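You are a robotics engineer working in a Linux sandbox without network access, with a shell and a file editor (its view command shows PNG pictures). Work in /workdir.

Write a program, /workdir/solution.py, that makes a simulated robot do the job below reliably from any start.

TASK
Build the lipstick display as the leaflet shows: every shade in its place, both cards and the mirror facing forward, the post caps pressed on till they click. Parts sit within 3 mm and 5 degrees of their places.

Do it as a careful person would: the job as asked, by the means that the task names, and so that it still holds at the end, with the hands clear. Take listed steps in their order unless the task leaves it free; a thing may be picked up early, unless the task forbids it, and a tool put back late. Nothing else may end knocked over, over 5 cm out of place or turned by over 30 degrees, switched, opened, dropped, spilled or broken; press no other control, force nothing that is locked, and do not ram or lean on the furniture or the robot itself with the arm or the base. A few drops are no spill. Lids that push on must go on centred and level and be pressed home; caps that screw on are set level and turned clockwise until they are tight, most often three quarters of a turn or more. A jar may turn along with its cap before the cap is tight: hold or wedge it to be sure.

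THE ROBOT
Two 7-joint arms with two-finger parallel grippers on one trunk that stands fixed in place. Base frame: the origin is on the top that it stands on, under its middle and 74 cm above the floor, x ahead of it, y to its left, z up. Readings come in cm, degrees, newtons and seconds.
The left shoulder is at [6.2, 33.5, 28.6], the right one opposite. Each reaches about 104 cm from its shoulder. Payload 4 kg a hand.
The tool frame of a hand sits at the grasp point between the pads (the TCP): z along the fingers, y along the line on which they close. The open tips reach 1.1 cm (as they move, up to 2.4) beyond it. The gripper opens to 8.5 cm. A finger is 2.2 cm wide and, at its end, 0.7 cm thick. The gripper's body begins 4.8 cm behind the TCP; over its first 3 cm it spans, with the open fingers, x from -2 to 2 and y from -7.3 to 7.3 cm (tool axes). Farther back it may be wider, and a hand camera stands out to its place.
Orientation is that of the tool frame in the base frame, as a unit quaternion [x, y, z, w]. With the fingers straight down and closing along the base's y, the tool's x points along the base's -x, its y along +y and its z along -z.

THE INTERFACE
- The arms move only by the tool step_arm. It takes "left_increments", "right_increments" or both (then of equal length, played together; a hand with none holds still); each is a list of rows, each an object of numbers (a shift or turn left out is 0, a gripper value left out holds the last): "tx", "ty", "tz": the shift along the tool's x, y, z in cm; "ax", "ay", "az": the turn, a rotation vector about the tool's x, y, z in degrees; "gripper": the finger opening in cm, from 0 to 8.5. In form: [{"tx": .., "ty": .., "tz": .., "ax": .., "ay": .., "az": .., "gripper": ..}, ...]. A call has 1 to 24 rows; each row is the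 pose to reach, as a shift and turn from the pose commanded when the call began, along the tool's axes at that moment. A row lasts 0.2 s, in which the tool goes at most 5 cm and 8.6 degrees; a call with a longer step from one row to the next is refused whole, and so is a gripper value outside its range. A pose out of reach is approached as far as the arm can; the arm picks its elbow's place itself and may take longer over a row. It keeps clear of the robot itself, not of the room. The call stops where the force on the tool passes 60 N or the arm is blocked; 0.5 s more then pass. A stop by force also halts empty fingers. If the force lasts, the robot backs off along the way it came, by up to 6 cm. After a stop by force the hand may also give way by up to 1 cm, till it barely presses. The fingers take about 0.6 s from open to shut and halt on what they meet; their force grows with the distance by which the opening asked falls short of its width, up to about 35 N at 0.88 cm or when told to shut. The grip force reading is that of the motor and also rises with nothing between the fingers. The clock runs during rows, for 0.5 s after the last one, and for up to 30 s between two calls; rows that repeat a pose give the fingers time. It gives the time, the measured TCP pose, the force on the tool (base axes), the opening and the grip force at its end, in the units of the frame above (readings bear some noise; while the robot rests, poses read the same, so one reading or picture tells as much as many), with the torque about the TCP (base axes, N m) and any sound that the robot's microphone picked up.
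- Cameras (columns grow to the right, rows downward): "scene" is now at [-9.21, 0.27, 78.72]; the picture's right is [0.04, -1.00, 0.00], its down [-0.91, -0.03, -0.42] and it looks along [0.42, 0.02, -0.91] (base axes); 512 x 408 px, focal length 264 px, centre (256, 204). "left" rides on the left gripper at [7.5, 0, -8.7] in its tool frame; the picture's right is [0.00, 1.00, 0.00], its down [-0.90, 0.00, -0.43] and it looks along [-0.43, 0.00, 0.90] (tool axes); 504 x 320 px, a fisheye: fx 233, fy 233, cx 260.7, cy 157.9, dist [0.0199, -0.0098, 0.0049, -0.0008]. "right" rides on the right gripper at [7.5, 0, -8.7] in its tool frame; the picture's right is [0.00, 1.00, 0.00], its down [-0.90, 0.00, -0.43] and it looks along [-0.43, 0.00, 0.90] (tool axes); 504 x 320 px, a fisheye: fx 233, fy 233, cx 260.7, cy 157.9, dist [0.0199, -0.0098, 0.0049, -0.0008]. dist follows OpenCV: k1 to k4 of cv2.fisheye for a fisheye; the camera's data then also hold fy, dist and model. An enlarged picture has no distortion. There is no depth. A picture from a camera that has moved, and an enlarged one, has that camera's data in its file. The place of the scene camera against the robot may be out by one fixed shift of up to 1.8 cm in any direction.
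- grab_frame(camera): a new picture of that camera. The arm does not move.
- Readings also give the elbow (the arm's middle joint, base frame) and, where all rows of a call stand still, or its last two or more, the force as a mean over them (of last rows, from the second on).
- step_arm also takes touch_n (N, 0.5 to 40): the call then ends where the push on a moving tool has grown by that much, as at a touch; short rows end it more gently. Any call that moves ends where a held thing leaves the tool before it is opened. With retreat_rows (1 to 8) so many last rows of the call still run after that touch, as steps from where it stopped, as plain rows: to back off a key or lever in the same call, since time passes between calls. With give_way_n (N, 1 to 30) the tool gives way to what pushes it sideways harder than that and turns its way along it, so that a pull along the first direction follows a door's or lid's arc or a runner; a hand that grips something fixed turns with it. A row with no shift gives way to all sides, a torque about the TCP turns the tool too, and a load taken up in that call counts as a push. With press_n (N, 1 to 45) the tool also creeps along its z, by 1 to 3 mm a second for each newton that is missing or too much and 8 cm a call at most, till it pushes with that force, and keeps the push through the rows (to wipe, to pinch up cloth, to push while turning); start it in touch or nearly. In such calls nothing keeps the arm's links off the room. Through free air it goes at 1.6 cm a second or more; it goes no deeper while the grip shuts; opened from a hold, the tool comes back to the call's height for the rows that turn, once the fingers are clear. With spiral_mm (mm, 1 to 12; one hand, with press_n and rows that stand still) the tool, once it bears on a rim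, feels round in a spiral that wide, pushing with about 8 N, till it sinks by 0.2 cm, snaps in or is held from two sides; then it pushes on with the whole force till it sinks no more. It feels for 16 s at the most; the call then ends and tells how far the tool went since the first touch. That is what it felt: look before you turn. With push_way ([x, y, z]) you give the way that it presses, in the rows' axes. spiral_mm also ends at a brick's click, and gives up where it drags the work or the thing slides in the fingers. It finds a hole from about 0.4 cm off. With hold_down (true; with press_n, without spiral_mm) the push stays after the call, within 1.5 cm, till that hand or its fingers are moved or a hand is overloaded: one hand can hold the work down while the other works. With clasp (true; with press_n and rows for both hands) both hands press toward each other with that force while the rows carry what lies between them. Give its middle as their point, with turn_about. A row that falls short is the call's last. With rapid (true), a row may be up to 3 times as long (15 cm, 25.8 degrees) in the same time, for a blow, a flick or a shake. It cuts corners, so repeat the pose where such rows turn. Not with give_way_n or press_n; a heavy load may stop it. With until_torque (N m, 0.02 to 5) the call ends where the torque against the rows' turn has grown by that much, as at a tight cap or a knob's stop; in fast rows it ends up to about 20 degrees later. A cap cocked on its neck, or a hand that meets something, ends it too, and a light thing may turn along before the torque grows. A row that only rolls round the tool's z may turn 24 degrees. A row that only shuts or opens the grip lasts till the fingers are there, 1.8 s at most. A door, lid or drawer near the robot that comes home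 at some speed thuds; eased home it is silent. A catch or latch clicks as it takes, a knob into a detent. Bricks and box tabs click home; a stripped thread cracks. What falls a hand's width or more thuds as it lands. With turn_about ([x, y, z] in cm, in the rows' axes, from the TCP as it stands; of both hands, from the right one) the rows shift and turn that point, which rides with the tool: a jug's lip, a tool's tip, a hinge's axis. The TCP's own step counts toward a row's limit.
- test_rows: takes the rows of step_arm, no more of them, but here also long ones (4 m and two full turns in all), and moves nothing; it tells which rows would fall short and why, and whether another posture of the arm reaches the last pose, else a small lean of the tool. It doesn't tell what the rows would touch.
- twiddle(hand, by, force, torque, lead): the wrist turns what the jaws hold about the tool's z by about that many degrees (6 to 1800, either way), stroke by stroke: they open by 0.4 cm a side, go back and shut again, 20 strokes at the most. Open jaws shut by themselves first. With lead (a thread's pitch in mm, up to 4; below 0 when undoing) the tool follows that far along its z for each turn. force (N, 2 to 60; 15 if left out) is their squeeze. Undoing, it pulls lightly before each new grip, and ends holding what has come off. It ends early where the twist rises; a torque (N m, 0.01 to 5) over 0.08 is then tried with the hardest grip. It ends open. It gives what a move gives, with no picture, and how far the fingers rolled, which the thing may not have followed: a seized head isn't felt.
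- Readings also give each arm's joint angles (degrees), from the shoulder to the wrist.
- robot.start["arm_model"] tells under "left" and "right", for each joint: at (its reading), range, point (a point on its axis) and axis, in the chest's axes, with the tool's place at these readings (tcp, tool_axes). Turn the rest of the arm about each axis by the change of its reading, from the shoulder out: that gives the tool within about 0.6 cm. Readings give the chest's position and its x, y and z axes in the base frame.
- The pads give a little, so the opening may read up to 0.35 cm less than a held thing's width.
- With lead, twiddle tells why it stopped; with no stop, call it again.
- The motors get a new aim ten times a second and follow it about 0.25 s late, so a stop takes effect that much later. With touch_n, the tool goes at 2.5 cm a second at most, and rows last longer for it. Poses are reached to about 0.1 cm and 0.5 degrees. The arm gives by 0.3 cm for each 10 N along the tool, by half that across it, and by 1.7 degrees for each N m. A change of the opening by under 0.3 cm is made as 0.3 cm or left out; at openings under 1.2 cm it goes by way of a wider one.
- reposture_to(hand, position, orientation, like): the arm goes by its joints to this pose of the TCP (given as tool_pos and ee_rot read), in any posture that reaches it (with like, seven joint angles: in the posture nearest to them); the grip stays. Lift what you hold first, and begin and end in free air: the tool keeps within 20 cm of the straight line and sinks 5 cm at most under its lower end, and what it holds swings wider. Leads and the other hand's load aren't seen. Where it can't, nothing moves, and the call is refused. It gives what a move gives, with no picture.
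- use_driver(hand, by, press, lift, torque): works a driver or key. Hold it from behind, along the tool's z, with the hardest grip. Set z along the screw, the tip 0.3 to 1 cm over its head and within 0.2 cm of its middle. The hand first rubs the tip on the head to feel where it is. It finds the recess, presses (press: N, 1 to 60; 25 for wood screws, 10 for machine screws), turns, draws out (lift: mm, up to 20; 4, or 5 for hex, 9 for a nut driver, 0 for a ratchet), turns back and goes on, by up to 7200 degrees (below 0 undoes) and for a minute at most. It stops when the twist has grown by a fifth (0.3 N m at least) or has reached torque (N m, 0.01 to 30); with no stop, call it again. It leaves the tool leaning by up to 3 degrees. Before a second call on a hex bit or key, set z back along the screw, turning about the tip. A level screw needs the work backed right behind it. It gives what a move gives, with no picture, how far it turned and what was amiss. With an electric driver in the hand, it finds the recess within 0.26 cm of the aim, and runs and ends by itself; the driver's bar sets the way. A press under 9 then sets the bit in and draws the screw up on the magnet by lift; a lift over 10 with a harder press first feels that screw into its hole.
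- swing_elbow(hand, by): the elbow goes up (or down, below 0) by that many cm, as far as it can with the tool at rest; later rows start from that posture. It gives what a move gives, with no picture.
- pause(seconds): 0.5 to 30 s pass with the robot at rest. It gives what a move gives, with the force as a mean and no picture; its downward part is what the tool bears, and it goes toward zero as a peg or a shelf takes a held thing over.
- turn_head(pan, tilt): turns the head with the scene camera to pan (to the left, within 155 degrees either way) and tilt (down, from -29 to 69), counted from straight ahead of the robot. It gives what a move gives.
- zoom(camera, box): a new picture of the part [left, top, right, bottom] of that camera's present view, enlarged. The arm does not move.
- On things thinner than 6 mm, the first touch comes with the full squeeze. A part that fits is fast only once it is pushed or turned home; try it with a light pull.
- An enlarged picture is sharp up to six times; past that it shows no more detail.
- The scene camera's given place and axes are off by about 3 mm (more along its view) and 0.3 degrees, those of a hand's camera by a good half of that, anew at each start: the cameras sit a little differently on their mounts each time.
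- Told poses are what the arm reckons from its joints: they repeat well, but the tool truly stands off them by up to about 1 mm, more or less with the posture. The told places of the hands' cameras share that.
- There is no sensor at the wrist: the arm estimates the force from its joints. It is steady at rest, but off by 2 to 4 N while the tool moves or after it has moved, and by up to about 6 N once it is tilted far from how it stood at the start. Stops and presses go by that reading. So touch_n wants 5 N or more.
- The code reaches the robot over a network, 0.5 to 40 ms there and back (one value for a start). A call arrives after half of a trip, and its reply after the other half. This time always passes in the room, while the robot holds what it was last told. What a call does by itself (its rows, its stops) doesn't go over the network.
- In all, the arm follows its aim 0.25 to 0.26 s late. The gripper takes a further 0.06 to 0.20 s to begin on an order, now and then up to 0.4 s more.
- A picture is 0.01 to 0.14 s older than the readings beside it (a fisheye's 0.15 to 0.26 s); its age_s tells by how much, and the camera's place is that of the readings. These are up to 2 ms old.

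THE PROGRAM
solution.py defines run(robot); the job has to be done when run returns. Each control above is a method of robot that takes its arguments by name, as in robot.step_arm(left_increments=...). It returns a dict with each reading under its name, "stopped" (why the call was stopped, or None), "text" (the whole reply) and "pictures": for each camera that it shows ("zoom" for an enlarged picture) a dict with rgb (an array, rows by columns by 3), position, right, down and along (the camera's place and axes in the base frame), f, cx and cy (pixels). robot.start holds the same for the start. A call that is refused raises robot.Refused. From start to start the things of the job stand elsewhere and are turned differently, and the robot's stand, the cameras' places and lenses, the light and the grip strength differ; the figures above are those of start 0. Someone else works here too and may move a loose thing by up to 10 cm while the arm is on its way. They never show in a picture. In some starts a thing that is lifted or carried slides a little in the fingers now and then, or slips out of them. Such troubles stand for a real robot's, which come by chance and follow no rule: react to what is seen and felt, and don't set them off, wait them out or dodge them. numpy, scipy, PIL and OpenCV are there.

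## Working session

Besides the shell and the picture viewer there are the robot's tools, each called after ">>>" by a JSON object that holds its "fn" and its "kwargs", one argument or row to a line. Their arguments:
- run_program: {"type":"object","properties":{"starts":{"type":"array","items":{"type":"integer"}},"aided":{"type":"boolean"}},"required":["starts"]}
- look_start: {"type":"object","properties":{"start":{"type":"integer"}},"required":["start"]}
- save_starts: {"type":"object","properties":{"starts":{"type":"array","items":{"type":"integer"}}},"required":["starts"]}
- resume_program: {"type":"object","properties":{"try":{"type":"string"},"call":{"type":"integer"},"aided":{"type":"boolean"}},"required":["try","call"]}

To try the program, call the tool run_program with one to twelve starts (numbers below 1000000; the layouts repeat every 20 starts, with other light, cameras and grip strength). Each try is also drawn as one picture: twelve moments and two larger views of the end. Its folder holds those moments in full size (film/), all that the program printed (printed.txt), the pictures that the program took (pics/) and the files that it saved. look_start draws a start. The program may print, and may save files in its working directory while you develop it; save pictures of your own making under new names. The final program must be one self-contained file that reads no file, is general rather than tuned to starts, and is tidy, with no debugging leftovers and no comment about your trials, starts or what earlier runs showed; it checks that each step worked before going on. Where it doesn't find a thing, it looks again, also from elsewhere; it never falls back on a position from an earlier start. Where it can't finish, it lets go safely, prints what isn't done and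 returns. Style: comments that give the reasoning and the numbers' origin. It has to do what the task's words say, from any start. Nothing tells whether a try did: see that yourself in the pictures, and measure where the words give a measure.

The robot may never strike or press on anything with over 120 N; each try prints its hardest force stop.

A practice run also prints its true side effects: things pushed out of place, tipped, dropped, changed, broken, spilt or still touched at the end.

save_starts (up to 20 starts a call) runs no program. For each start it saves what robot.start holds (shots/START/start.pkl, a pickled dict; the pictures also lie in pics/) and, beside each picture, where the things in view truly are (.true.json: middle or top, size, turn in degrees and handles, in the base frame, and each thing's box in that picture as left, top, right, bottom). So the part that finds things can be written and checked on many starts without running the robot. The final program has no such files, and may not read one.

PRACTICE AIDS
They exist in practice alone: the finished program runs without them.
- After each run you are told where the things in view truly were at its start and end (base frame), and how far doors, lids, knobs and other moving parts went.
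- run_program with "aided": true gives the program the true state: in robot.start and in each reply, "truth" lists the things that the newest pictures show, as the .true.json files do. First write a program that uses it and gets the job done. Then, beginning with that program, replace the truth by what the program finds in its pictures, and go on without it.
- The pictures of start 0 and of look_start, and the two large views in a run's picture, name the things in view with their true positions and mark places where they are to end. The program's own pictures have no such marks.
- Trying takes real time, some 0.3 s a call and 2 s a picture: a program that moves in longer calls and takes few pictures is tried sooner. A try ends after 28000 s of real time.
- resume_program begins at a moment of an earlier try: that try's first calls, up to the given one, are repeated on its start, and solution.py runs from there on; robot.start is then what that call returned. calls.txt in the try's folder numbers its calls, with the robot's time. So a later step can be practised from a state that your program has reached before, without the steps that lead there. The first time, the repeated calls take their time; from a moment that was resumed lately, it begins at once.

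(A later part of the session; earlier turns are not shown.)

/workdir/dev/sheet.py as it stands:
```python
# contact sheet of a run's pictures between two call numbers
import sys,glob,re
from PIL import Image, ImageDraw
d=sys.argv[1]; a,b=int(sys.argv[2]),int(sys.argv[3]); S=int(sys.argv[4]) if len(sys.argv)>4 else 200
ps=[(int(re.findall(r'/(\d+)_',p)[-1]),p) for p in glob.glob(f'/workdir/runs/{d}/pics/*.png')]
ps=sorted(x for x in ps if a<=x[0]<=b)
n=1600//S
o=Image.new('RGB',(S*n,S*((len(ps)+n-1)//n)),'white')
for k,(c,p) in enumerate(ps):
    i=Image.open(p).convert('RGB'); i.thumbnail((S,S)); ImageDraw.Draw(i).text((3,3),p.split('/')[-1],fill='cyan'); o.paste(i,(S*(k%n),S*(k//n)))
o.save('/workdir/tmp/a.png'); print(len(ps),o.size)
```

View /workdir/tmp/a.png

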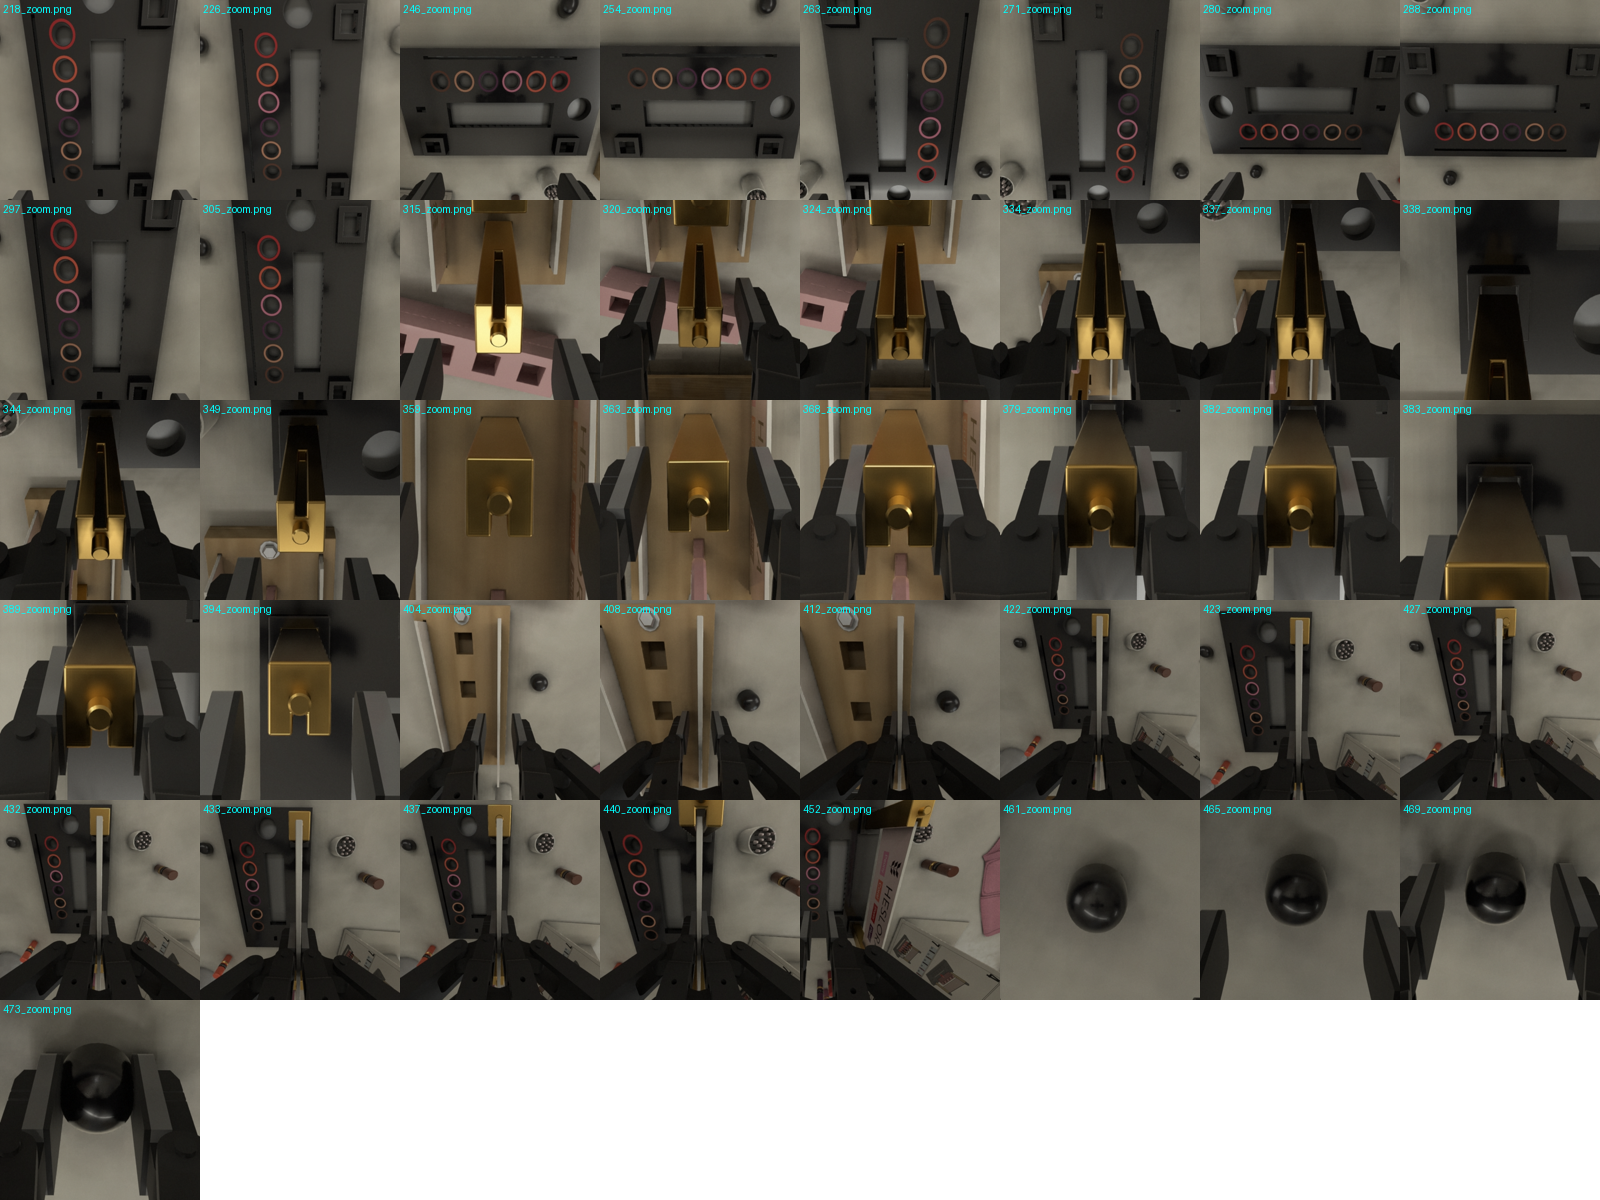

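```bash
cd /workdir && python3 dev/sheet.py 061_start57 474 720 200
```

```text
40 (1600, 1000)
```

View /workdir/tmp/a.png

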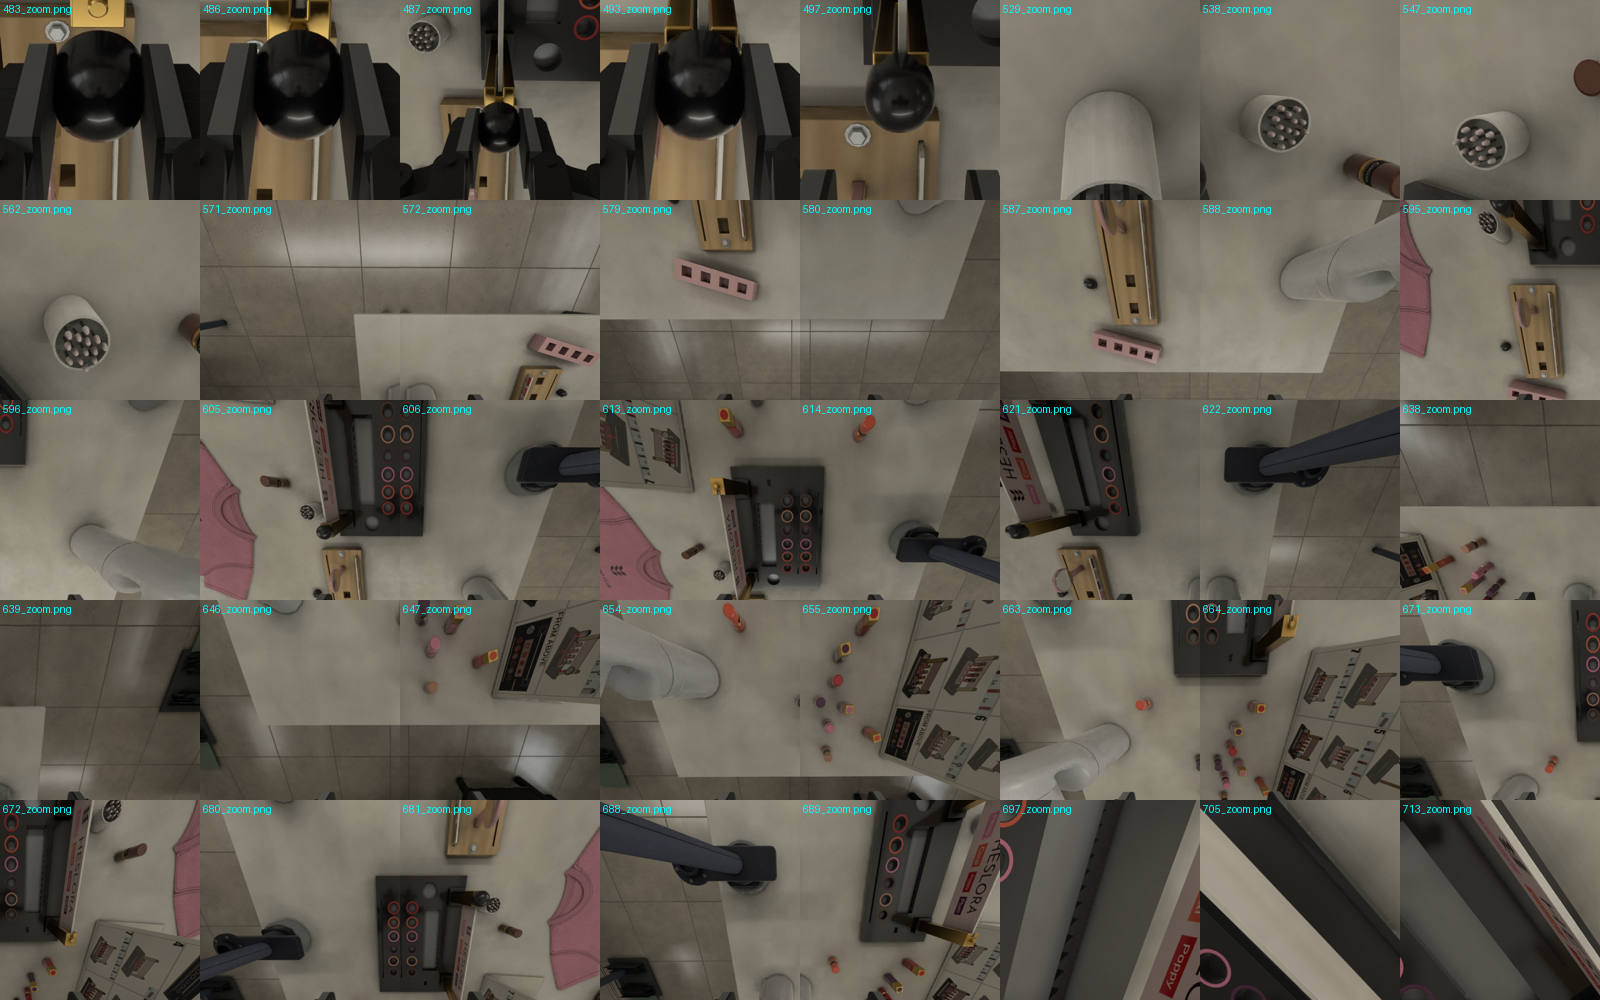

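```bash
cd /workdir && python3 dev/sheet.py 061_start57 714 850 200; ls src; wc -l src/*; cat src/i_*.py
```

```text
19 (1600, 600)
a_head.py
b_view.py
c_arm.py
d_shapes.py
e_parts.py
f_fit.py
g_search.py
h_plan.py
i_scene.py
j_handler.py
k_job.py
   111 src/a_head.py
    82 src/b_view.py
   196 src/c_arm.py
   111 src/d_shapes.py
   318 src/e_parts.py
   107 src/f_fit.py
   159 src/g_search.py
   158 src/h_plan.py
   372 src/i_scene.py
   398 src/j_handler.py
   133 src/k_job.py
  2145 total


# ---------------------------------------------------------------------------------------------------------------------
# The robot in its scene: travelling and looking
# ---------------------------------------------------------------------------------------------------------------------

SURVEY_HEIGHT = 36.0    # the fingers pass 8 cm over the leaflet, the tallest thing on the table
CARRY_STEP = 1.0        # 5 cm/s: a post that is dropped at over 12 cm/s has the energy to topple
SEEN = 0.4              # a thing that is in view shows 0.6 to 0.9 of its edges


def nearest(views, frame):
    """The three views that show a place from nearest."""
    place = frame[:3, 3]
    showing = [view for view in views if view.holds(view.pixels(place))]
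    return sorted(showing, key=lambda view: norm(view.eye - place))[:3]


def best_of(fits):
    return max(fits, key=lambda result: result[1])


def level(frame):
    """The upright frame at the same place."""
    return shift(*frame[:3, 3])


def facing_robot(thing, frame):
    """Of the turns that give a standing thing the same shape, the one with its face nearest to the robot."""
    yaw = yaw_of(frame)
    return frame @ turn(z=wrap(yaw, thing.period) - yaw) if thing.period and not lies(frame) else frame


@dataclass
class Hold:
    arm: Arm
    thing: Thing
    grip: np.ndarray        # the thing's pose in the tool frame
    width: float
    rests: list             # where it was taken from, and where else it may come to rest if it slips out

    @property
    def pose(self):
        return self.arm.pose @ self.grip

    @property
    def overlap(self):
        """How far the fingertips reach down past the thing's top."""
        tips = lowest(finger_solids(round(self.width, 1)), self.arm.pose)
        return carry(self.pose, self.thing.corners)[:, 2].max() - tips

    def hand_at(self, frame):
        return frame @ inverse(self.grip)


class Scene:
    def __init__(self, robot):
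        self.arms = [Arm(robot, side) for side in ("left", "right")]
        self.base, self.rack, self.leaflet = base(), rack(), leaflet()
        self.posts, self.mirror = [post(), post()], mirror()
        self.header = card("header card", 21.7, 7.0, 4.0, 2.6, (6, 2, -2, -6))
        self.strip = card("shade strip", 21.6, 3.8, 1.3, 3.25, (9, 5.4, 1.8, -1.8, -5.4, -9))
        self.riser, self.pot, self.caps = riser(), pot(), [cap(), cap()]
        self.glosses = [gloss(shade) for shade in GLOSS_SHADES]
        self.lipsticks = [lipstick(shade) for shade in LIPSTICK_SHADES]
        self.racked = [*self.posts, self.mirror, self.header, self.strip]
        self.loose = [self.riser, *self.glosses, *self.lipsticks, self.pot, *self.caps]
        self.body = robot_body(self.arms)
        self.things = [self.body, self.base, self.rack, self.leaflet, *self.racked, *self.loose]
        self.working = None     # the arm that is not parked
        self.hold = None
        self.done = set()       # the parts that are in their places
        self.first_views = []   # those of the survey
        self.bare = None        # how much each cell of the table looked bare in the survey
        self.table = None       # an outline that is known to lie on the table
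        self.barred = {ROOMY: [], TIGHT: []}        # arms with poses that they have turned out not to reach

    def cloud(self, *without):
        return cloud_of(thing for thing in self.things if thing not in without)

    def screens(self, *without):
        return [solid for thing in self.things if thing.pose is not None and thing not in without
                for solid in placed(thing.solids, thing.pose)]

    def engage(self, arm):
        """Only one arm is over the table at a time."""
        if self.working not in (None, arm):
            self.park(self.working)
        self.working = arm

    def can_go(self, arm, stops, solids, cloud, rooms=ROOMY):
        """Whether roomy ways lead from stop to stop, and the robot itself finds them within reach."""
        route = [arm.pose]
        for stop in stops:
            way = next(ways(arm, route[-1], stop, solids, cloud, rooms), None)
            if way is None:
                return False
            route += way + [stop]
        self.engage(arm)
        return arm.reaches(route[1:])

    def move(self, arm, way, **options):
        """A move through free air: nothing may stop it."""
        stopped = arm.follow(way, **options)
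        self.check_hold()
        if stopped:
            raise Trouble(f"the {arm.side} arm was stopped: {stopped}")

    def check_hold(self):
        """The opening of a good hold stays the same within 0.1 cm."""
        if (hold := self.hold) and hold.arm.width < hold.width - 0.15:
            hold.arm.rest(1)        # the fingers may still be closing
            if hold.arm.width > 0.15:
                hold.width = hold.arm.width
                raise Trouble(f"the {hold.thing.name} has shifted in the fingers")
            self.hold = None
            below = [frame for frame in hold.rests if norm((frame - hold.pose)[:2, 3]) < 3]
            raise Lost(f"the {hold.thing.name} has slipped out of the fingers",
                       *below or [shift(z=-hold.pose[2, 3]) @ hold.pose])

    def travel(self, arm, goal, opening=None):
        """Goes up, across and down to the goal, on a way that the robot has found within reach beforehand."""
        self.engage(arm)
        load = placed(self.hold.thing.solids, self.hold.grip) if self.hold else []
        solids = moving_hand_solids(arm.width, arm.width if opening is None else opening) + load
        choices = itertools.islice(ways(arm, arm.pose, goal, solids, self.cloud(), ROOMY + TIGHT, bool(load)), 12)
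        way = next((way for way in choices if arm.reaches(way + [goal])), None)
        for barred in self.barred.values():     # till it has arrived
            barred.append((arm, goal))
        if way is None:
            raise Trouble(f"the {arm.side} arm finds no free way")
        self.move(arm, way[:1])
        self.move(arm, way[1:], step=CARRY_STEP if self.hold else 4.0, grip=opening)
        arm.raise_elbow()
        self.move(arm, [way[-1], goal], step=2.5)
        for barred in self.barred.values():
            barred.pop()
        arm.rest()

    def go_to_any(self, hands, opening):
        """Brings a hand to the one of these poses that is easiest to get to; tells whether there was one."""
        cloud = self.cloud()
        choices = [(strain(arm, hand, opening, cloud) + 3 * (arm is not self.working)
                    + norm(turn_of(inverse(arm.pose) @ hand)) / 180, arm, hand) for arm in self.arms for hand in hands]
        for cost, arm, hand in sorted(choices, key=lambda choice: choice[0])[:6]:
            if cost < 8 and self.can_go(arm, [hand], hand_solids(opening), cloud):
                self.travel(arm, hand, opening)
                return True
        return False

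    def park(self, arm):
        """Out to the side, so far that the elbow leans away from the other arm."""
        self.travel(arm, shift(4, 72 * arm.sign, SURVEY_HEIGHT) @ fingers_down(-90 * arm.sign), WIDE)
        self.working = None

    def sweep(self, arm):
        """Views of this arm's half of the table."""
        self.travel(arm, shift(2, 57 * arm.sign, SURVEY_HEIGHT) @ fingers_down(-90 * arm.sign), WIDE)
        views = arm.look_round()
        for x, y in ((28, 60), (28, 44), (28, 28), (28, 12), (28, -4), (10, 12)):
            self.travel(arm, shift(x, y * arm.sign, SURVEY_HEIGHT) @ fingers_down(90 * arm.sign), WIDE)
            views += arm.look_round()
        return views

    def survey(self):
        """Finds base, rack and leaflet, checks the cameras on the base, and then finds the loose parts."""
        for arm in self.arms:
            self.move(arm, [shift(z=SURVEY_HEIGHT - arm.pose[2, 3]) @ arm.pose])
        self.park(self.arms[1])
        views = {arm: self.sweep(arm) for arm in self.arms}
        chart = Chart(sum(views.values(), []))
        for thing, reach in ((self.base, 6), (self.rack, 6), (self.leaflet, 30)):
            score, thing.pose = chart.search(thing.patches, [turn(z=yaw) for yaw in range(-reach, reach + 1, 2)])[0]
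            if score < 0.4:
                raise Trouble(f"the {thing.name} is not to be seen")
        self.fill_rack()
        for arm in self.arms[::-1]:
            arm.obstacles = placed(self.leaflet.solids, self.leaflet.pose)
            self.calibrate(arm, views[arm], arm is self.arms[-1])
        self.first_views = views = sum(views.values(), [])
        self.rack.pose, _ = fit(self.rack.solids[:1], self.rack.pose, views, (0.8, 0.8, 0, 0, 0, 3))
        self.fill_rack()
        chart = Chart(views)
        for thing in self.loose:
            guesses = chart.search(thing.patches, thing.stances(), self.taken(thing), 3)
            found, quality = self.likeliest(thing, guesses, views)
            thing.pose = facing_robot(thing, found) if quality > SEEN else None
        self.bare = chart.layer("bare", 0)
        # The floor may have the table's colour, but whatever lies between the things' feet is table.
        feet = self.cloud()
        self.table = cv2.convexHull(feet[feet[:, 2] < 1, :2].astype(np.float32))

    def fill_rack(self):
        for thing, place in zip(self.racked, RACK_PLACES):
            thing.pose = self.rack.pose @ shift(*place, RACK_FLOOR)

    def calibrate(self, arm, survey, first):
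        """Finds how the camera sits on the hand, from views of the base with the hand turned all ways."""
        views, solids, cloud = [], self.base.solids, self.cloud()
        self.engage(arm)
        for yaw, height in itertools.product(QUARTERS, (20, 32)):
            hand = self.base.pose @ shift(z=height) @ fingers_down(yaw) @ shift(x=height / 5 - 6)
            if strain(arm, hand, WIDE, cloud) < 4 and clearance(hand_solids(WIDE), hand, cloud, 2.5) > 2.2 \
                    and self.can_go(arm, [hand], hand_solids(WIDE), cloud, ROOMY + TIGHT):
                self.travel(arm, hand, WIDE)
                views.append(arm.look(carry(self.base.pose, lattice((-8.5, 8.5), (-14, 14), [BASE_TOP]))))
        views += [view for view in survey if view.holds(view.pixels(self.base.pose[:3, 3]), -100)]
        seen = []
        for view in views:
            own, _ = fit(solids, self.base.pose, [view], (0.9, 0.9, 0, 0, 0, 1.5))
            own, quality = fit(solids, own, [view], (0.2, 0.2, 0.5, 0.3, 0.3, 0.3))
            if quality > 0.45:
                seen.append(Edges(view, solids, own, 0.2))
                seen[-1].match(own, 0.03)
        if len(seen) < 4:
            raise Trouble("the base is not seen well enough to check the cameras")
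        start = self.base.pose

        def misses(x):
            frame = moved(start, (*x[:2], 0, 0, 0, x[2]))
            return np.concatenate([edges.misses(frame, moved(edges.view.camera, x[3:])) for edges in seen])

        x = least_squares(misses, np.zeros(9), loss="soft_l1", f_scale=0.015).x
        found = moved(start, (*x[:2], 0, 0, 0, x[2]))
        if first:
            self.base.pose = found
        arm.offset = self.base.pose[:3, 3] - found[:3, 3]
        arm.mount = moved(arm.mount, x[3:])
        for view in survey:
            view.camera = shift(*arm.offset) @ moved(view.camera, x[3:])

    def taken(self, thing):
        """Where this thing cannot stand on the table, as something else is there."""
        others = [other for other in self.loose + self.racked if other is not thing and other.pose is not None]
        return [solid for other in others for solid in placed(other.solids[:1], other.pose)] + \
            placed([box(18, 33, -1, 30)], self.base.pose) + placed([box(11, 25, -1, 30)], self.rack.pose) + \
            placed([box(16, 42, -1, 30, x=8)], self.leaflet.pose) + \
            [drum(9, -1, 30, *arm.shoulder[:2]) for arm in self.arms] + [drum(9, -1, 30), box(18, 5, -1, 30, x=-2)]

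    def settle(self, thing, guess, views, reach, twist, lift=0):
        """The pose of a resting thing, which can only be off by a shift and a turn about the vertical. With a lift it
        may also be higher, and aslant if it lies."""
        way = guess[:3, np.argmax(thing.size)]
        frame = level(guess @ shift(*thing.middle)) @ turn(z=bearing_of(way) if abs(way[2]) < 0.9 else 0)
        twist = 0 if thing.period == 0 and abs(guess[2, 2]) > 0.99 else twist
        slants = lift * np.array([20 * thing.flat, 10 * (abs(way[2]) < 0.9)])
        found, quality = fit(placed(thing.solids, inverse(frame) @ guess), frame, views,
                             (reach, reach, lift, *slants, twist), self.screens(thing))
        return found @ inverse(frame) @ guess, quality

    def likeliest(self, thing, guesses, views):
        """Of guesses scored by colour, the one that its edges bear out best, and the share of them that is found."""
        best = 0.0, None, 0.0
        for score, guess in sorted(guesses, key=lambda guess: -guess[0]):
            if score > max(best[0], 0.15):
                found, quality = self.settle(thing, guess, nearest(views, guess), 0.6, 15 if thing.period == 90 else 6)
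                best = max(best, (score * quality, found, quality), key=lambda result: result[0])
        return best[1:]

    def look_at(self, arm, thing, frame, margin=0.6):
        return arm.look(carry(frame, thing.corners + margin * np.sign(thing.corners - thing.middle)))


# ---------------------------------------------------------------------------------------------------------------------
# Finding a thing again that has been moved or has fallen
# ---------------------------------------------------------------------------------------------------------------------

SURE = 0.5          # the share of edges from which on a thing is believed to be where nothing else vouches for it


def propped(thing, stance):
    """The stance on the table and on base or rack; a thing that lies may also have one end up on something."""
    way = stance[:3, np.argmax(thing.size)]
    frames = [stance, shift(z=(BASE_TOP + RACK_TOP) / 2) @ stance]
    for pitch in (10, -10, 22, -22, 36, -36) if abs(way[2]) < 0.5 and thing.size.max() > 5 else ():
        frame = turn(*pitch * cross(way, UP)) @ stance
        frames.append(shift(*-carry(frame, thing.middle)[:2], -carry(frame, thing.skin)[:, 2].min()) @ frame)
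    return frames


class Finder(Scene):
    def circle_round(self, thing, spot):
        """Close views of a spot from three sides, slanting by about 20 degrees so that they tell heights."""
        views, reach = [], thing.size.max() / 2 + 4
        for side in (0, 120, 240):
            cameras = [shift(*spot, 27) @ turn(z=side + aside) @ shift(x=-12) for aside in (0, 30, -30)]
            if self.go_to_any([camera @ fingers_down(yaw) @ shift(x=-CAMERA_MOUNT[0, 3])
                               for camera in cameras for yaw in (0, 40, -40, 80, -80)], WIDE):
                views.append(self.working.look(circle(reach, 1, *spot)))
        return views

    def parts_in_view(self, thing, margin):
        """The solids of the robot and of the other parts, grown by a margin for their shadows."""
        return [solid for other in (self.body, *self.racked, *self.loose)
                if other is not thing and other.pose is not None for solid in placed(other.solids, other.pose, margin)]

    def agreement(self, thing, frame, views):
        return agreement(thing, frame, views, [placed(top.solids, top.pose)[0] for top in (self.base, self.rack)])

    def as_printed(self, thing, frame, views):
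        """Of the four poses that give a card the same shape, the one that its print agrees with. A blank back leaves
        two of them; a card more likely tips over than spins round, so in doubt its ends stay where they were."""
        if not thing.flat:
            return frame
        twins = [frame @ thing.flipped(*axis) for axis in ((0, 0, 0), (0, 1, 0), (1, 0, 0), (0, 0, 1))]
        return twins[np.argmax(np.multiply([self.agreement(thing, twin, views) for twin in twins], (1.1, 1.08, 1, 1)))]

    def guesses(self, thing, spot, views):
        """The likeliest ways in which a thing may rest near a spot."""
        step = min(45 / thing.size.max(), 15)       # its ends move by 0.4 cm from one turn to the next
        stances = [frame for stance in thing.resting([(0, 0), *thing.sides], step) for frame in propped(thing, stance)]
        found = scan(thing.solids, stances, views, spot, self.parts_in_view(thing, 0.1))
        found.sort(key=lambda guess: -guess[0])
        middles = [carry(frame, thing.middle) for _, frame in found]
        free = np.min([solid.gaps(middles) for solid in self.screens(thing) if solid.half.all()], axis=0) > 0.1
        found = list(itertools.compress(found, free))[:60]
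        found = [(score, self.as_printed(thing, frame, views)) for score, frame in found]
        found.sort(key=lambda guess: -max(guess[0], 0) * self.agreement(thing, guess[1], views))
        return [frame for _, frame in found[:10]]

    def evidence(self, thing, frame, views):
        """How many edges speak for a pose: the thing's own that show, and those of base and rack that it would hide
        and that do not show."""
        screens, fixed = self.screens(thing), self.screens(*self.racked, *self.loose, self.body, self.leaflet)
        hidden = support(fixed, np.eye(4), views, screens) - \
            support(fixed, np.eye(4), views, screens + placed(thing.solids, frame))
        return max(support([*thing.solids, *thing.marks], frame, views, screens) - hidden, 0)

    def identify(self, thing, frames, views):
        """Takes the pose near one of the frames that the views bear out; tells whether there is one."""
        def best(frames):
            fits = [self.settle(thing, frame, views, 0.5, 6, 0.6) for frame in frames]
            fits = [(self.as_printed(thing, frame, views), quality) for frame, quality in fits]
            return max(fits, key=lambda fit: self.agreement(thing, fit[0], views) * self.evidence(thing, fit[0], views))

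        if len(views) < 2 or not len(frames):
            return False
        found, quality = best(frames)
        flips = [thing.flipped(0, flip, 0) for flip in (0, 1)[:1 + lies(found)]]
        twins = [found @ flip @ turn(z=roll) for flip in flips for roll in QUARTERS] if thing.marks else [found]
        found, quality = best(twins)
        if quality > SURE and self.agreement(thing, found, views) > 0.24:
            thing.pose = found if thing.marks else facing_robot(thing, found)
            return True
        return False

    def spots_to_search(self, thing):
        """A lost thing's first haunt, then wherever the table has changed, then wherever the thing's colours show."""
        yield from (carry(frame, thing.middle)[:2] for frame in thing.haunts[:1])
        chart = Chart([view for arm in self.arms for view in self.sweep(arm)])
        self.check_neighbours(chart.views)
        emptied = [solid for other, place in zip(self.racked, RACK_PLACES)
                   for solid in placed(other.solids, self.rack.pose @ shift(*place, RACK_FLOOR), 0.2)]
        yield from chart.changes(self.first_views, self.parts_in_view(thing, 0.8) + emptied)[:5]
        if thing.patches:
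            yield from (frame[:2, 3] for _, frame in chart.search(thing.patches, thing.stances(), self.taken(thing), 3))

    def find(self, thing):
        """Looks closely at one spot after the other, till the lost thing is seen at one."""
        for spot in self.spots_to_search(thing):
            views = self.circle_round(thing, spot)
            haunts = [frame for frame in thing.haunts if norm(carry(frame, thing.middle)[:2] - spot) < 4]
            if self.identify(thing, haunts + self.guesses(thing, spot, views), views):
                return self.check_neighbours(views)
        raise Trouble(f"the {thing.name} is nowhere to be seen")

    def check_neighbours(self, views):
        """A thing that falls may knock over others; those that the views miss at their places count as lost."""
        for thing in self.loose:
            if thing.pose is not None and thing not in self.done and len(near := nearest(views, thing.pose)) > 1:
                if 0 < self.settle(thing, thing.pose, near, 0.5, 3)[1] < SEEN:      # 0 if it is hidden
                    thing.pose, thing.haunts = None, (thing.pose,)
```

View /workdir/tmp/a.png

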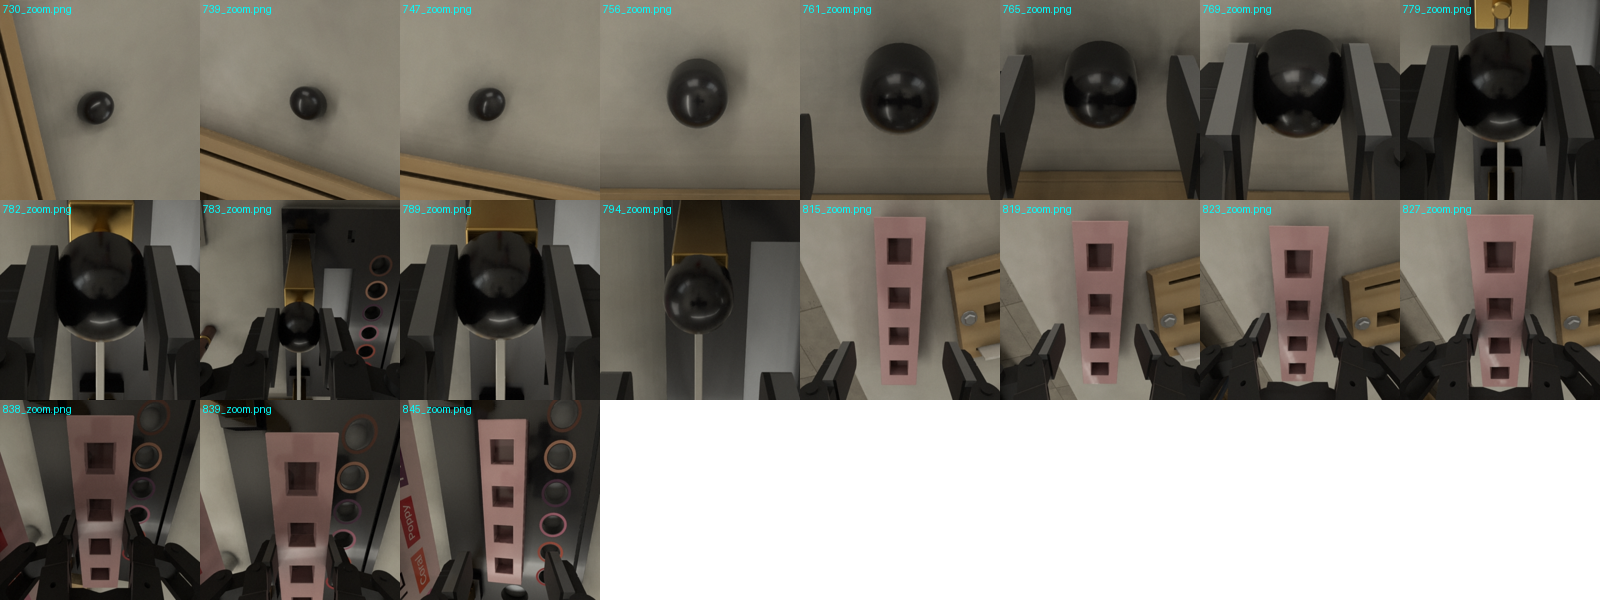

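```bash
cd /workdir && ls dev; cat src/g_search.py; cat src/b_view.py; grep -n "def cap" -A22 src/e_parts.py; grep -n "def pot" -A22 src/e_parts.py
```

```text
all.sh
bad1.py
bad2.py
bad5.py
base.py
brief.sh
bundle.py
cal1.py
card1.py
cfg.py
col1.py
col2.py
collect.py
d2.sh
det1.py
det2.py
det3.py
dry.py
dry2.py
dry3.py
dry4.py
dry5.py
e1.py
e2.py
e_tmp.py
ed.py
ends.py
exp_card.py
exp_card2.py
exp_drop.py
exp_drop2.py
exp_post.py
exp_slip.py
fk.py
force_drag.py
from.py
gaps.py
idc.py
idt.py
idv.py
inject.py
inject_card.py
last.sh
leaf1.py
lost.py
ly1.py
ly2.py
ly3.py
ly4.py
ly5.py
ly6.py
ly7.py
m1.py
m2.py
m3.py
m4.py
meas1.py
meas2.py
meas3.py
measure_run.py
mk.sh
mont.py
nov1.py
nov2.py
nov3.py
only.py
rec.py
reg2.py
resume.py
sc1.py
sheet.py
slips.py
spy.py
st.py
sum.py
sv.py
sweeps.py
t1.py
t10.py
t11.py
t2.py
t3.py
t4.py
t5.py
t6.py
t7.py
t8.py
t9.py
t_plan.py
tools.py
v1.py
vf.py


# ---------------------------------------------------------------------------------------------------------------------
# Searching the table by colour
# ---------------------------------------------------------------------------------------------------------------------

TABLE_LOW, TABLE_HIGH = (-14, -72), (74, 76)        # the corners of what is searched: as far as the hands can work


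def table_colour(view):
    """The bare table's colour in a view: that of the lighter ones among its nearly grey pixels."""
    rgb = view.rgb[::6, ::6].reshape(-1, 3) + 4.0
    red, blue = np.log(rgb[:, 0] / rgb[:, 1]), np.log(rgb[:, 2] / rgb[:, 1])
    grey = rgb[(np.abs(red) < 0.25) & (np.abs(blue + 0.08) < 0.28)]
    grey = grey if len(grey) > 50 else rgb
    low, high = np.percentile(grey[:, 1], (50, 90))
    return np.median(grey[(grey[:, 1] >= low) & (grey[:, 1] <= high)], axis=0) - 4


def likeness(view, colour):
    """How well each pixel fits a colour, from 0 to 1. Each misfit is divided by how much light and gloss make it vary;
    they change a colour's hue least."""
    if colour not in view.likenesses:
        rgb = cv2.GaussianBlur((view.rgb / table_colour(view)).astype(np.float32), (0, 0), 0.7)
        light = rgb.max(-1) + 0.02
        tint = (rgb[..., ::2] - rgb[..., 1:2]) / light[..., None]
        if colour == "dark":
            misfit = (light / 0.25) ** 2 + (norm(tint) * light / 0.05) ** 2
        elif colour == "bare":
            misfit = (np.log(light / 0.95) / 0.2) ** 2 + (norm(tint) / 0.04) ** 2
        elif colour == "tinted":
            misfit = (0.3 / (norm(tint) + 1e-3)) ** 2
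        elif colour == "speckled":
            blur = 0.3 * view.focal / view.eye[2]       # the wands' tips are 0.3 cm thick
            spread = cv2.GaussianBlur(np.abs(light - cv2.GaussianBlur(light, (0, 0), blur)), (0, 0), blur)
            misfit = (0.16 / (spread + 1e-3)) ** 2 + (norm(cv2.GaussianBlur(tint, (0, 0), blur)) / 0.1) ** 2
        else:
            model = np.array(COLOURS[colour])
            aim = (model[::2] - model[1]) / model.max()
            strength, hue = norm(aim), unit(aim)
            misfit = (((tint @ hue - strength) / (0.02 + 0.15 * strength)) ** 2
                      + (np.log(light / model.max()) / 0.2) ** 2
                      + (tint @ (hue[1], -hue[0]) / (0.07 if colour in ("gold", "wood") else 0.03)) ** 2)
        view.likenesses[colour] = (255 / (1 + (misfit / 4) ** 2)).astype(np.uint8)       # bytes, to save memory
    return view.likenesses[colour] / np.float32(255)


def agreement(thing, frame, views, screens):
    """How well the views show the colours that tell a thing's ends, sides or shade apart; 1 if it has none. A colour
    that no view can see counts half."""
    result, screens = 1.0, placed(thing.solids, frame) + screens
    for patch in thing.tells:
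        points, shown = carry(frame, patch.points), []
        for view in views:
            pixels = view.pixels(points)
            seen = view.holds(pixels) & ~np.any([solid.hides(points, view.eye) for solid in screens], 0)
            shown += list(sample(likeness(view, patch.colour), pixels[None])[0, seen])
        share = np.mean(shown) if shown else patch.wanted / 2
        result *= (share if patch.wanted else 1 - share) ** (1 / len(thing.tells))
    return result


class Chart:
    """What several views show of the table at a given height, laid over one another."""
    CELL = 0.2      # finer than the smallest mark, the 0.3 cm ring round a lipstick's hole
    PLANE = 1.5     # about the middle of a lying thing

    def __init__(self, views, low=TABLE_LOW, high=TABLE_HIGH):
        self.views, self.low, self.layers = views, low, {}
        self.shape = tuple(np.rint(np.subtract(high, low) / self.CELL).astype(int) + 1)
        self.places = low + self.CELL * np.stack(np.indices(self.shape), -1)

    def spread(self, view, image, height=PLANE):
        """An image in the view's pixels, as it falls on the cells at this height."""
        lens = np.array([[view.focal, 0, view.middle[0]], [0, view.focal, view.middle[1]], [0, 0, 1]])
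        cells = np.array([[0, self.CELL, self.low[0]], [self.CELL, 0, self.low[1]], [0, 0, height], [0, 0, 1]])
        return cv2.warpPerspective(image, lens @ inverse(view.camera)[:3] @ cells, self.shape[::-1],
                                   flags=cv2.INTER_LINEAR | cv2.WARP_INVERSE_MAP)

    def layer(self, colour, height):
        if (colour, height) not in self.layers:
            total = sum(self.spread(view, np.dstack([likeness(view, colour) * view.weight, view.weight]), height)
                        for view in self.views)
            self.layers[colour, height] = total[..., 0] / (total[..., 1] + 0.05)
        return self.layers[colour, height]

    def score(self, patches, stance):
        """For each cell, how well a thing that stood there, turned like stance, would explain the colours."""
        result = np.ones(self.shape, np.float32)
        for patch in patches:
            mean = np.zeros(self.shape, np.float32)
            for x, y, z in carry(stance, patch.points):
                step = np.array([[1, 0, y / self.CELL], [0, 1, x / self.CELL]])
                mean += cv2.warpAffine(self.layer(patch.colour, round(z * 5) / 5), step, self.shape[::-1],
                                       flags=cv2.INTER_NEAREST | cv2.WARP_INVERSE_MAP) / len(patch.points)
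            result *= mean if patch.wanted else 1 - mean
        return np.maximum(result, 0) ** (1 / sum(patch.wanted for patch in patches))

    def search(self, patches, stances, taken=(), count=1):
        """Scores and poses for the likeliest places outside the solids that are taken."""
        scores = np.array([self.score(patches, stance) for stance in stances])
        best, found = scores.max(0), []
        while len(found) < count and best.max() > 0:
            cell = np.unravel_index(best.argmax(), self.shape)
            if all(solid.gaps(np.r_[self.places[cell], 1]) > 0.5 for solid in taken):
                stance = stances[scores[:, cell[0], cell[1]].argmax()]
                found.append((float(best[cell]), shift(*self.places[cell]) @ stance))
            best[norm(self.places - self.places[cell]) < 2] = 0
        return found

    def slopes(self, view, height=PLANE):
        """A view's slope in each cell as a complex number. Its angle is doubled, so that an edge counts the same
        whichever side is the lighter one."""
        down, across = np.gradient(self.spread(view, view.smooth, height), axis=(0, 1))
        squares = ((down + 1j * across) ** 2).sum(-1)
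        return squares / np.sqrt(np.abs(squares) + 1e-6)

    def changes(self, earlier, known):
        """Places, the largest first, where most views show edges that are neither in the earlier views from the same
        stations nor within the known solids."""
        total, weights, five = 0, 0.1, np.ones((5, 5))
        for view, old in zip(self.views, earlier):
            weight = self.spread(view, view.weight * view.beside(known))
            weight *= cv2.erode(weight * self.spread(old, old.weight), five) > 0
            now, before = np.abs(self.slopes(view)), cv2.dilate(np.abs(self.slopes(old)), np.ones((3, 3)))
            total += weight * cv2.dilate(np.float32(now > 2 * view.grain + 1.3 * before) * (weight > 0), five)
            weights += weight
        _, _, stats, middles = cv2.connectedComponentsWithStats(cv2.dilate(np.uint8(total > weights / 2), five))
        areas = stats[1:, cv2.CC_STAT_AREA] * self.CELL ** 2      # a cap, the smallest part, makes 18 square cm
        return [self.low + self.CELL * middles[1 + i, ::-1] for i in np.argsort(-areas) if areas[i] > 6]


def scan(solids, stances, views, spot, known):
    """For each stance: how well the solids' edges can lie on those of the views within 4 cm of the spot, and where.
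    Each view is spread out at every whole cm of height, so that a shift of the stance is the same shift of cells."""
    chart, reach = Chart(views, spot - 16, spot + 16), int(4 / Chart.CELL)
    scores = np.zeros((len(stances), 2 * reach + 1, 2 * reach + 1), np.float32)
    for view in views:
        fields, mask = [], view.weight * view.beside(known)
        for height in range(int(POST_TOP) + 5):
            free, slopes = cv2.erode(chart.spread(view, mask, height), np.ones((3, 3))) > 0, chart.slopes(view, height)
            slopes *= free * np.abs(slopes) / (np.abs(slopes) ** 2 + (5 * view.grain) ** 2)
            fields.append(cv2.GaussianBlur(np.float32(np.dstack([slopes.real, slopes.imag, free])), (0, 0), 0.6))
        windows = np.lib.stride_tricks.sliding_window_view(np.array(fields), scores.shape[1:], (1, 2))
        for score, stance in zip(scores, stances):
            shape = placed(solids, shift(*spot) @ stance)
            points, ways = map(np.vstack, zip(*(solid.edges(view.eye) for solid in shape if solid.sharp)))
            seen = ~np.any([solid.hides(points, view.eye) for solid in shape], axis=0)
            rays, heights = np.array([points, points + ways])[:, seen] - view.eye, np.rint(points[seen, 2]).astype(int)
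            starts, ends = view.eye[:2] + rays[..., :2] * (heights[:, None] - view.eye[2]) / rays[..., 2:]
            across = -((ends - starts) @ (1, 1j)) ** 2 / (norm(ends - starts) + 1e-6)
            corners = np.rint((starts - chart.low) / Chart.CELL).astype(int) - reach
            rows, columns = np.clip(corners, 0, windows.shape[1] - 1).T
            # An edge that should show and does not counts against the stance.
            weights = np.float32([across.real, across.imag, -0.2 * np.abs(across)]).T
            score += np.tensordot(weights, windows[heights.clip(0, len(fields) - 1), rows, columns])
    cells = [np.array(np.unravel_index(score.argmax(), score.shape)) for score in scores]
    return [(float(score.max()), shift(*spot + (cell - reach) * Chart.CELL) @ stance)
            for score, cell, stance in zip(scores, cells, stances)]


# ---------------------------------------------------------------------------------------------------------------------
# Pictures
# ---------------------------------------------------------------------------------------------------------------------

# The hand camera in the tool frame, from the robot's description; its axes are the picture's right, down and along.
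CAMERA_MOUNT = pose((7.5, 0, -8.7), np.array([[0, -0.9028, -0.43], [1, 0, 0], [0, -0.43, 0.9028]]))


def camera_pose(picture):
    """The camera's pose as a picture tells it, with the rounded axes made square again."""
    left, _, right = np.linalg.svd(np.array([picture["right"], picture["down"], picture["along"]], float).T)
    return pose(picture["position"], left @ right)


def fisheye_pixels(lens, points):
    """Where points, given in the camera's frame, lie in the plain picture of a hand camera."""
    aside = np.hypot(points[:, 0], points[:, 1]) + 1e-9
    angle = np.arctan2(aside, points[:, 2])
    radius = lens["f"] * angle * (1 + sum(k * angle ** (2 * i + 2) for i, k in enumerate(lens.get("dist", ()))))
    return points[:, :2] * (radius / aside)[:, None] + (lens["cx"], lens["cy"])


def sample(image, pixels):
    """The image's values at a table (rows by columns by 2) of pixels."""
    return cv2.remap(image, pixels.astype(np.float32), None, cv2.INTER_LINEAR, borderMode=cv2.BORDER_REPLICATE)


class View:
    """An enlarged picture (these have no distortion) with the poses of its camera and of the hand."""

    def __init__(self, picture, camera, hand, opening):
        self.rgb = np.asarray(picture["rgb"], np.uint8)
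        self.focal = picture["f"]
        # Pixel centres lie at half numbers in the camera's data and at whole ones in an array.
        self.middle = np.array([picture["cx"], picture["cy"]]) - 0.5
        self.camera, self.hand, self.opening = camera, hand, opening
        self.likenesses = {}

    @property
    def eye(self):
        return self.camera[:3, 3]

    @cached_property
    def smooth(self):
        """The picture with less grain, and with its dark parts stretched so that edges show on the black base."""
        return cv2.GaussianBlur(np.sqrt(self.rgb.astype(np.float32) + 5), (0, 0), 1.0)

    @cached_property
    def grain(self):
        """The slope from which on a change in the smooth picture is more likely an edge than grain or shade."""
        return 0.06 + 2 * np.median(norm(np.diff(self.smooth[::4], axis=1)))

    @cached_property
    def fingers(self):
        return placed(finger_solids(self.opening), self.hand, 0.1)

    @cached_property
    def weight(self):
        """How much each pixel counts: the steeper it looks down the more, and not at all where a finger is."""
        rays = np.dstack([*(np.indices(self.rgb.shape[:2])[::-1] - self.middle[:, None, None]) / self.focal,
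                          np.ones(self.rgb.shape[:2])])
        return np.clip(-unit(rays) @ self.camera[2, :3], 0, 1).astype(np.float32) ** 2 * self.beside(self.fingers)

    def beside(self, solids):
        """For each pixel 0 if one of the solids covers it, else 1."""
        mask = np.ones(self.rgb.shape[:2], np.float32)
        for solid in solids:
            corners = solid.skin(100 if solid.shape == "box" else solid.half[0] / 2)
            corners = corners[carry(inverse(self.camera), corners)[:, 2] > 1]
            if len(corners):
                cv2.fillConvexPoly(mask, cv2.convexHull(self.pixels(corners).astype(np.int32)), 0)
        return mask

    def pixels(self, points, camera=None):
        camera = self.camera if camera is None else camera
        local = (np.asarray(points, float) - camera[:3, 3]) @ camera[:3, :3]
        return self.middle + self.focal * local[..., :2] / np.maximum(local[..., 2:], 1e-3)

    def holds(self, pixels, border=2):
        return np.all((pixels >= border) & (pixels < np.array(self.rgb.shape[1::-1]) - 1 - border), axis=-1)
201:def cap():
202-    """A dome over a short drum; only the drum gives the pads a hold."""
203-    solids = [drum(2.4, 0, 2.2, bevel=1.2), *placed([drum(0.76, 0, 0)], turn(x=180))]
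204-    top = [Patch("dark", circle(0.7, 1.3, count=8)), Patch("bare", circle(2.2, 1.3)),
205-           Patch("dark", circle(2.2, 1.3), False)]
206-    tells = [Patch("dark", np.vstack([circle(0.8, 0), circle(1.2, 0.7), circle(0.7, 1.98)]))]
207-    standing = grasps(2.4, [0], [0.25], [0]) + grasps(2.4, [0], [0.65], (20, -20, 30, 40, 50))
208-    return Thing("post cap", solids, top, standing, period=0, slack=(1.0, 0), sides=((90, 0), (142, 0), (180, 0)),
209-                 tells=tells, low_grasps=low_grasps(2.4, [0], [0.7]) + end_grasps(2.4, [0], CAP_TOP))
210-
211-
212-def pot():
213-    """The wands fill its mouth; from above their tips look speckled."""
214-    solids = [drum(3.62, 0, 5.4), drum(3.3, 5.4, 5.4), drum(2.9, 5.4, 6.8, sharp=False)]
215-    top = [Patch("speckled", circle(0.4, 6.0, count=6)), Patch("speckled", circle(1.0, 6.0)),
216-           Patch("bare", circle(2.6, 5.3)), Patch("speckled", circle(2.9, 5.3), False),
217-           Patch("tinted", circle(1.0, 6.0), False)]
218-    return Thing("wand pot", solids, top, grasps(3.6, [0], (3.0, 3.6)), period=0,
219-                 tells=[Patch("speckled", circle(1.45, 6.0))], low_grasps=low_grasps(3.6, [0], (3.6, 1.3)))
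220-
221-
222-def riser():
223-    """From its side or its top, it is turned onto its end first and from there onto its foot."""
212:def pot():
213-    """The wands fill its mouth; from above their tips look speckled."""
214-    solids = [drum(3.62, 0, 5.4), drum(3.3, 5.4, 5.4), drum(2.9, 5.4, 6.8, sharp=False)]
215-    top = [Patch("speckled", circle(0.4, 6.0, count=6)), Patch("speckled", circle(1.0, 6.0)),
216-           Patch("bare", circle(2.6, 5.3)), Patch("speckled", circle(2.9, 5.3), False),
217-           Patch("tinted", circle(1.0, 6.0), False)]
218-    return Thing("wand pot", solids, top, grasps(3.6, [0], (3.0, 3.6)), period=0,
219-                 tells=[Patch("speckled", circle(1.45, 6.0))], low_grasps=low_grasps(3.6, [0], (3.6, 1.3)))
220-
221-
222-def riser():
223-    """From its side or its top, it is turned onto its end first and from there onto its foot."""
224-    holes, on_end = [y for _, y in RISER_HOLES], shift(0, 8.5, RISER_TOP / 2) @ turn(x=90)
225-    by_end = [Grasp(on_end @ grasp.hand, grasp.width, grasp.cost)
226-              for width, yaws, thickness in ((RISER_TOP, (0, 180), 4.0), (4.0, (90, 270), RISER_TOP))
227-              for grasp in low_grasps(width, yaws, (14.5, 8.5, 2.5), thickness, (30, 45, 60, 90, 120))]
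228-    solids = [box(4, 17, 0, RISER_TOP)] + [box(2.04, 2.04, RISER_TOP, RISER_TOP, y=y) for y in holes]
229-    top = [*(Patch("rose", lattice([x], range(-8, 9, 2), [RISER_TOP])) for x in (-1.5, 1.5)),
230-           *(Patch("rose", lattice((-1, 0, 1), [y], [RISER_TOP])) for y in (-7.8, 0, 7.8)),
231-           Patch("rose", lattice((-0.5, 0.5), holes, [RISER_TOP]), False),
232-           Patch("rose", lattice((-2.6, 2.6), range(-8, 9, 2), [RISER_TOP]), False)]
233-    return Thing("gloss riser", solids, top, grasps(4.0, (90, 270), [2.7]), period=180,
234-                 sides=((90, 0), (180, 0), (90, 90)), low_grasps=by_end)
```

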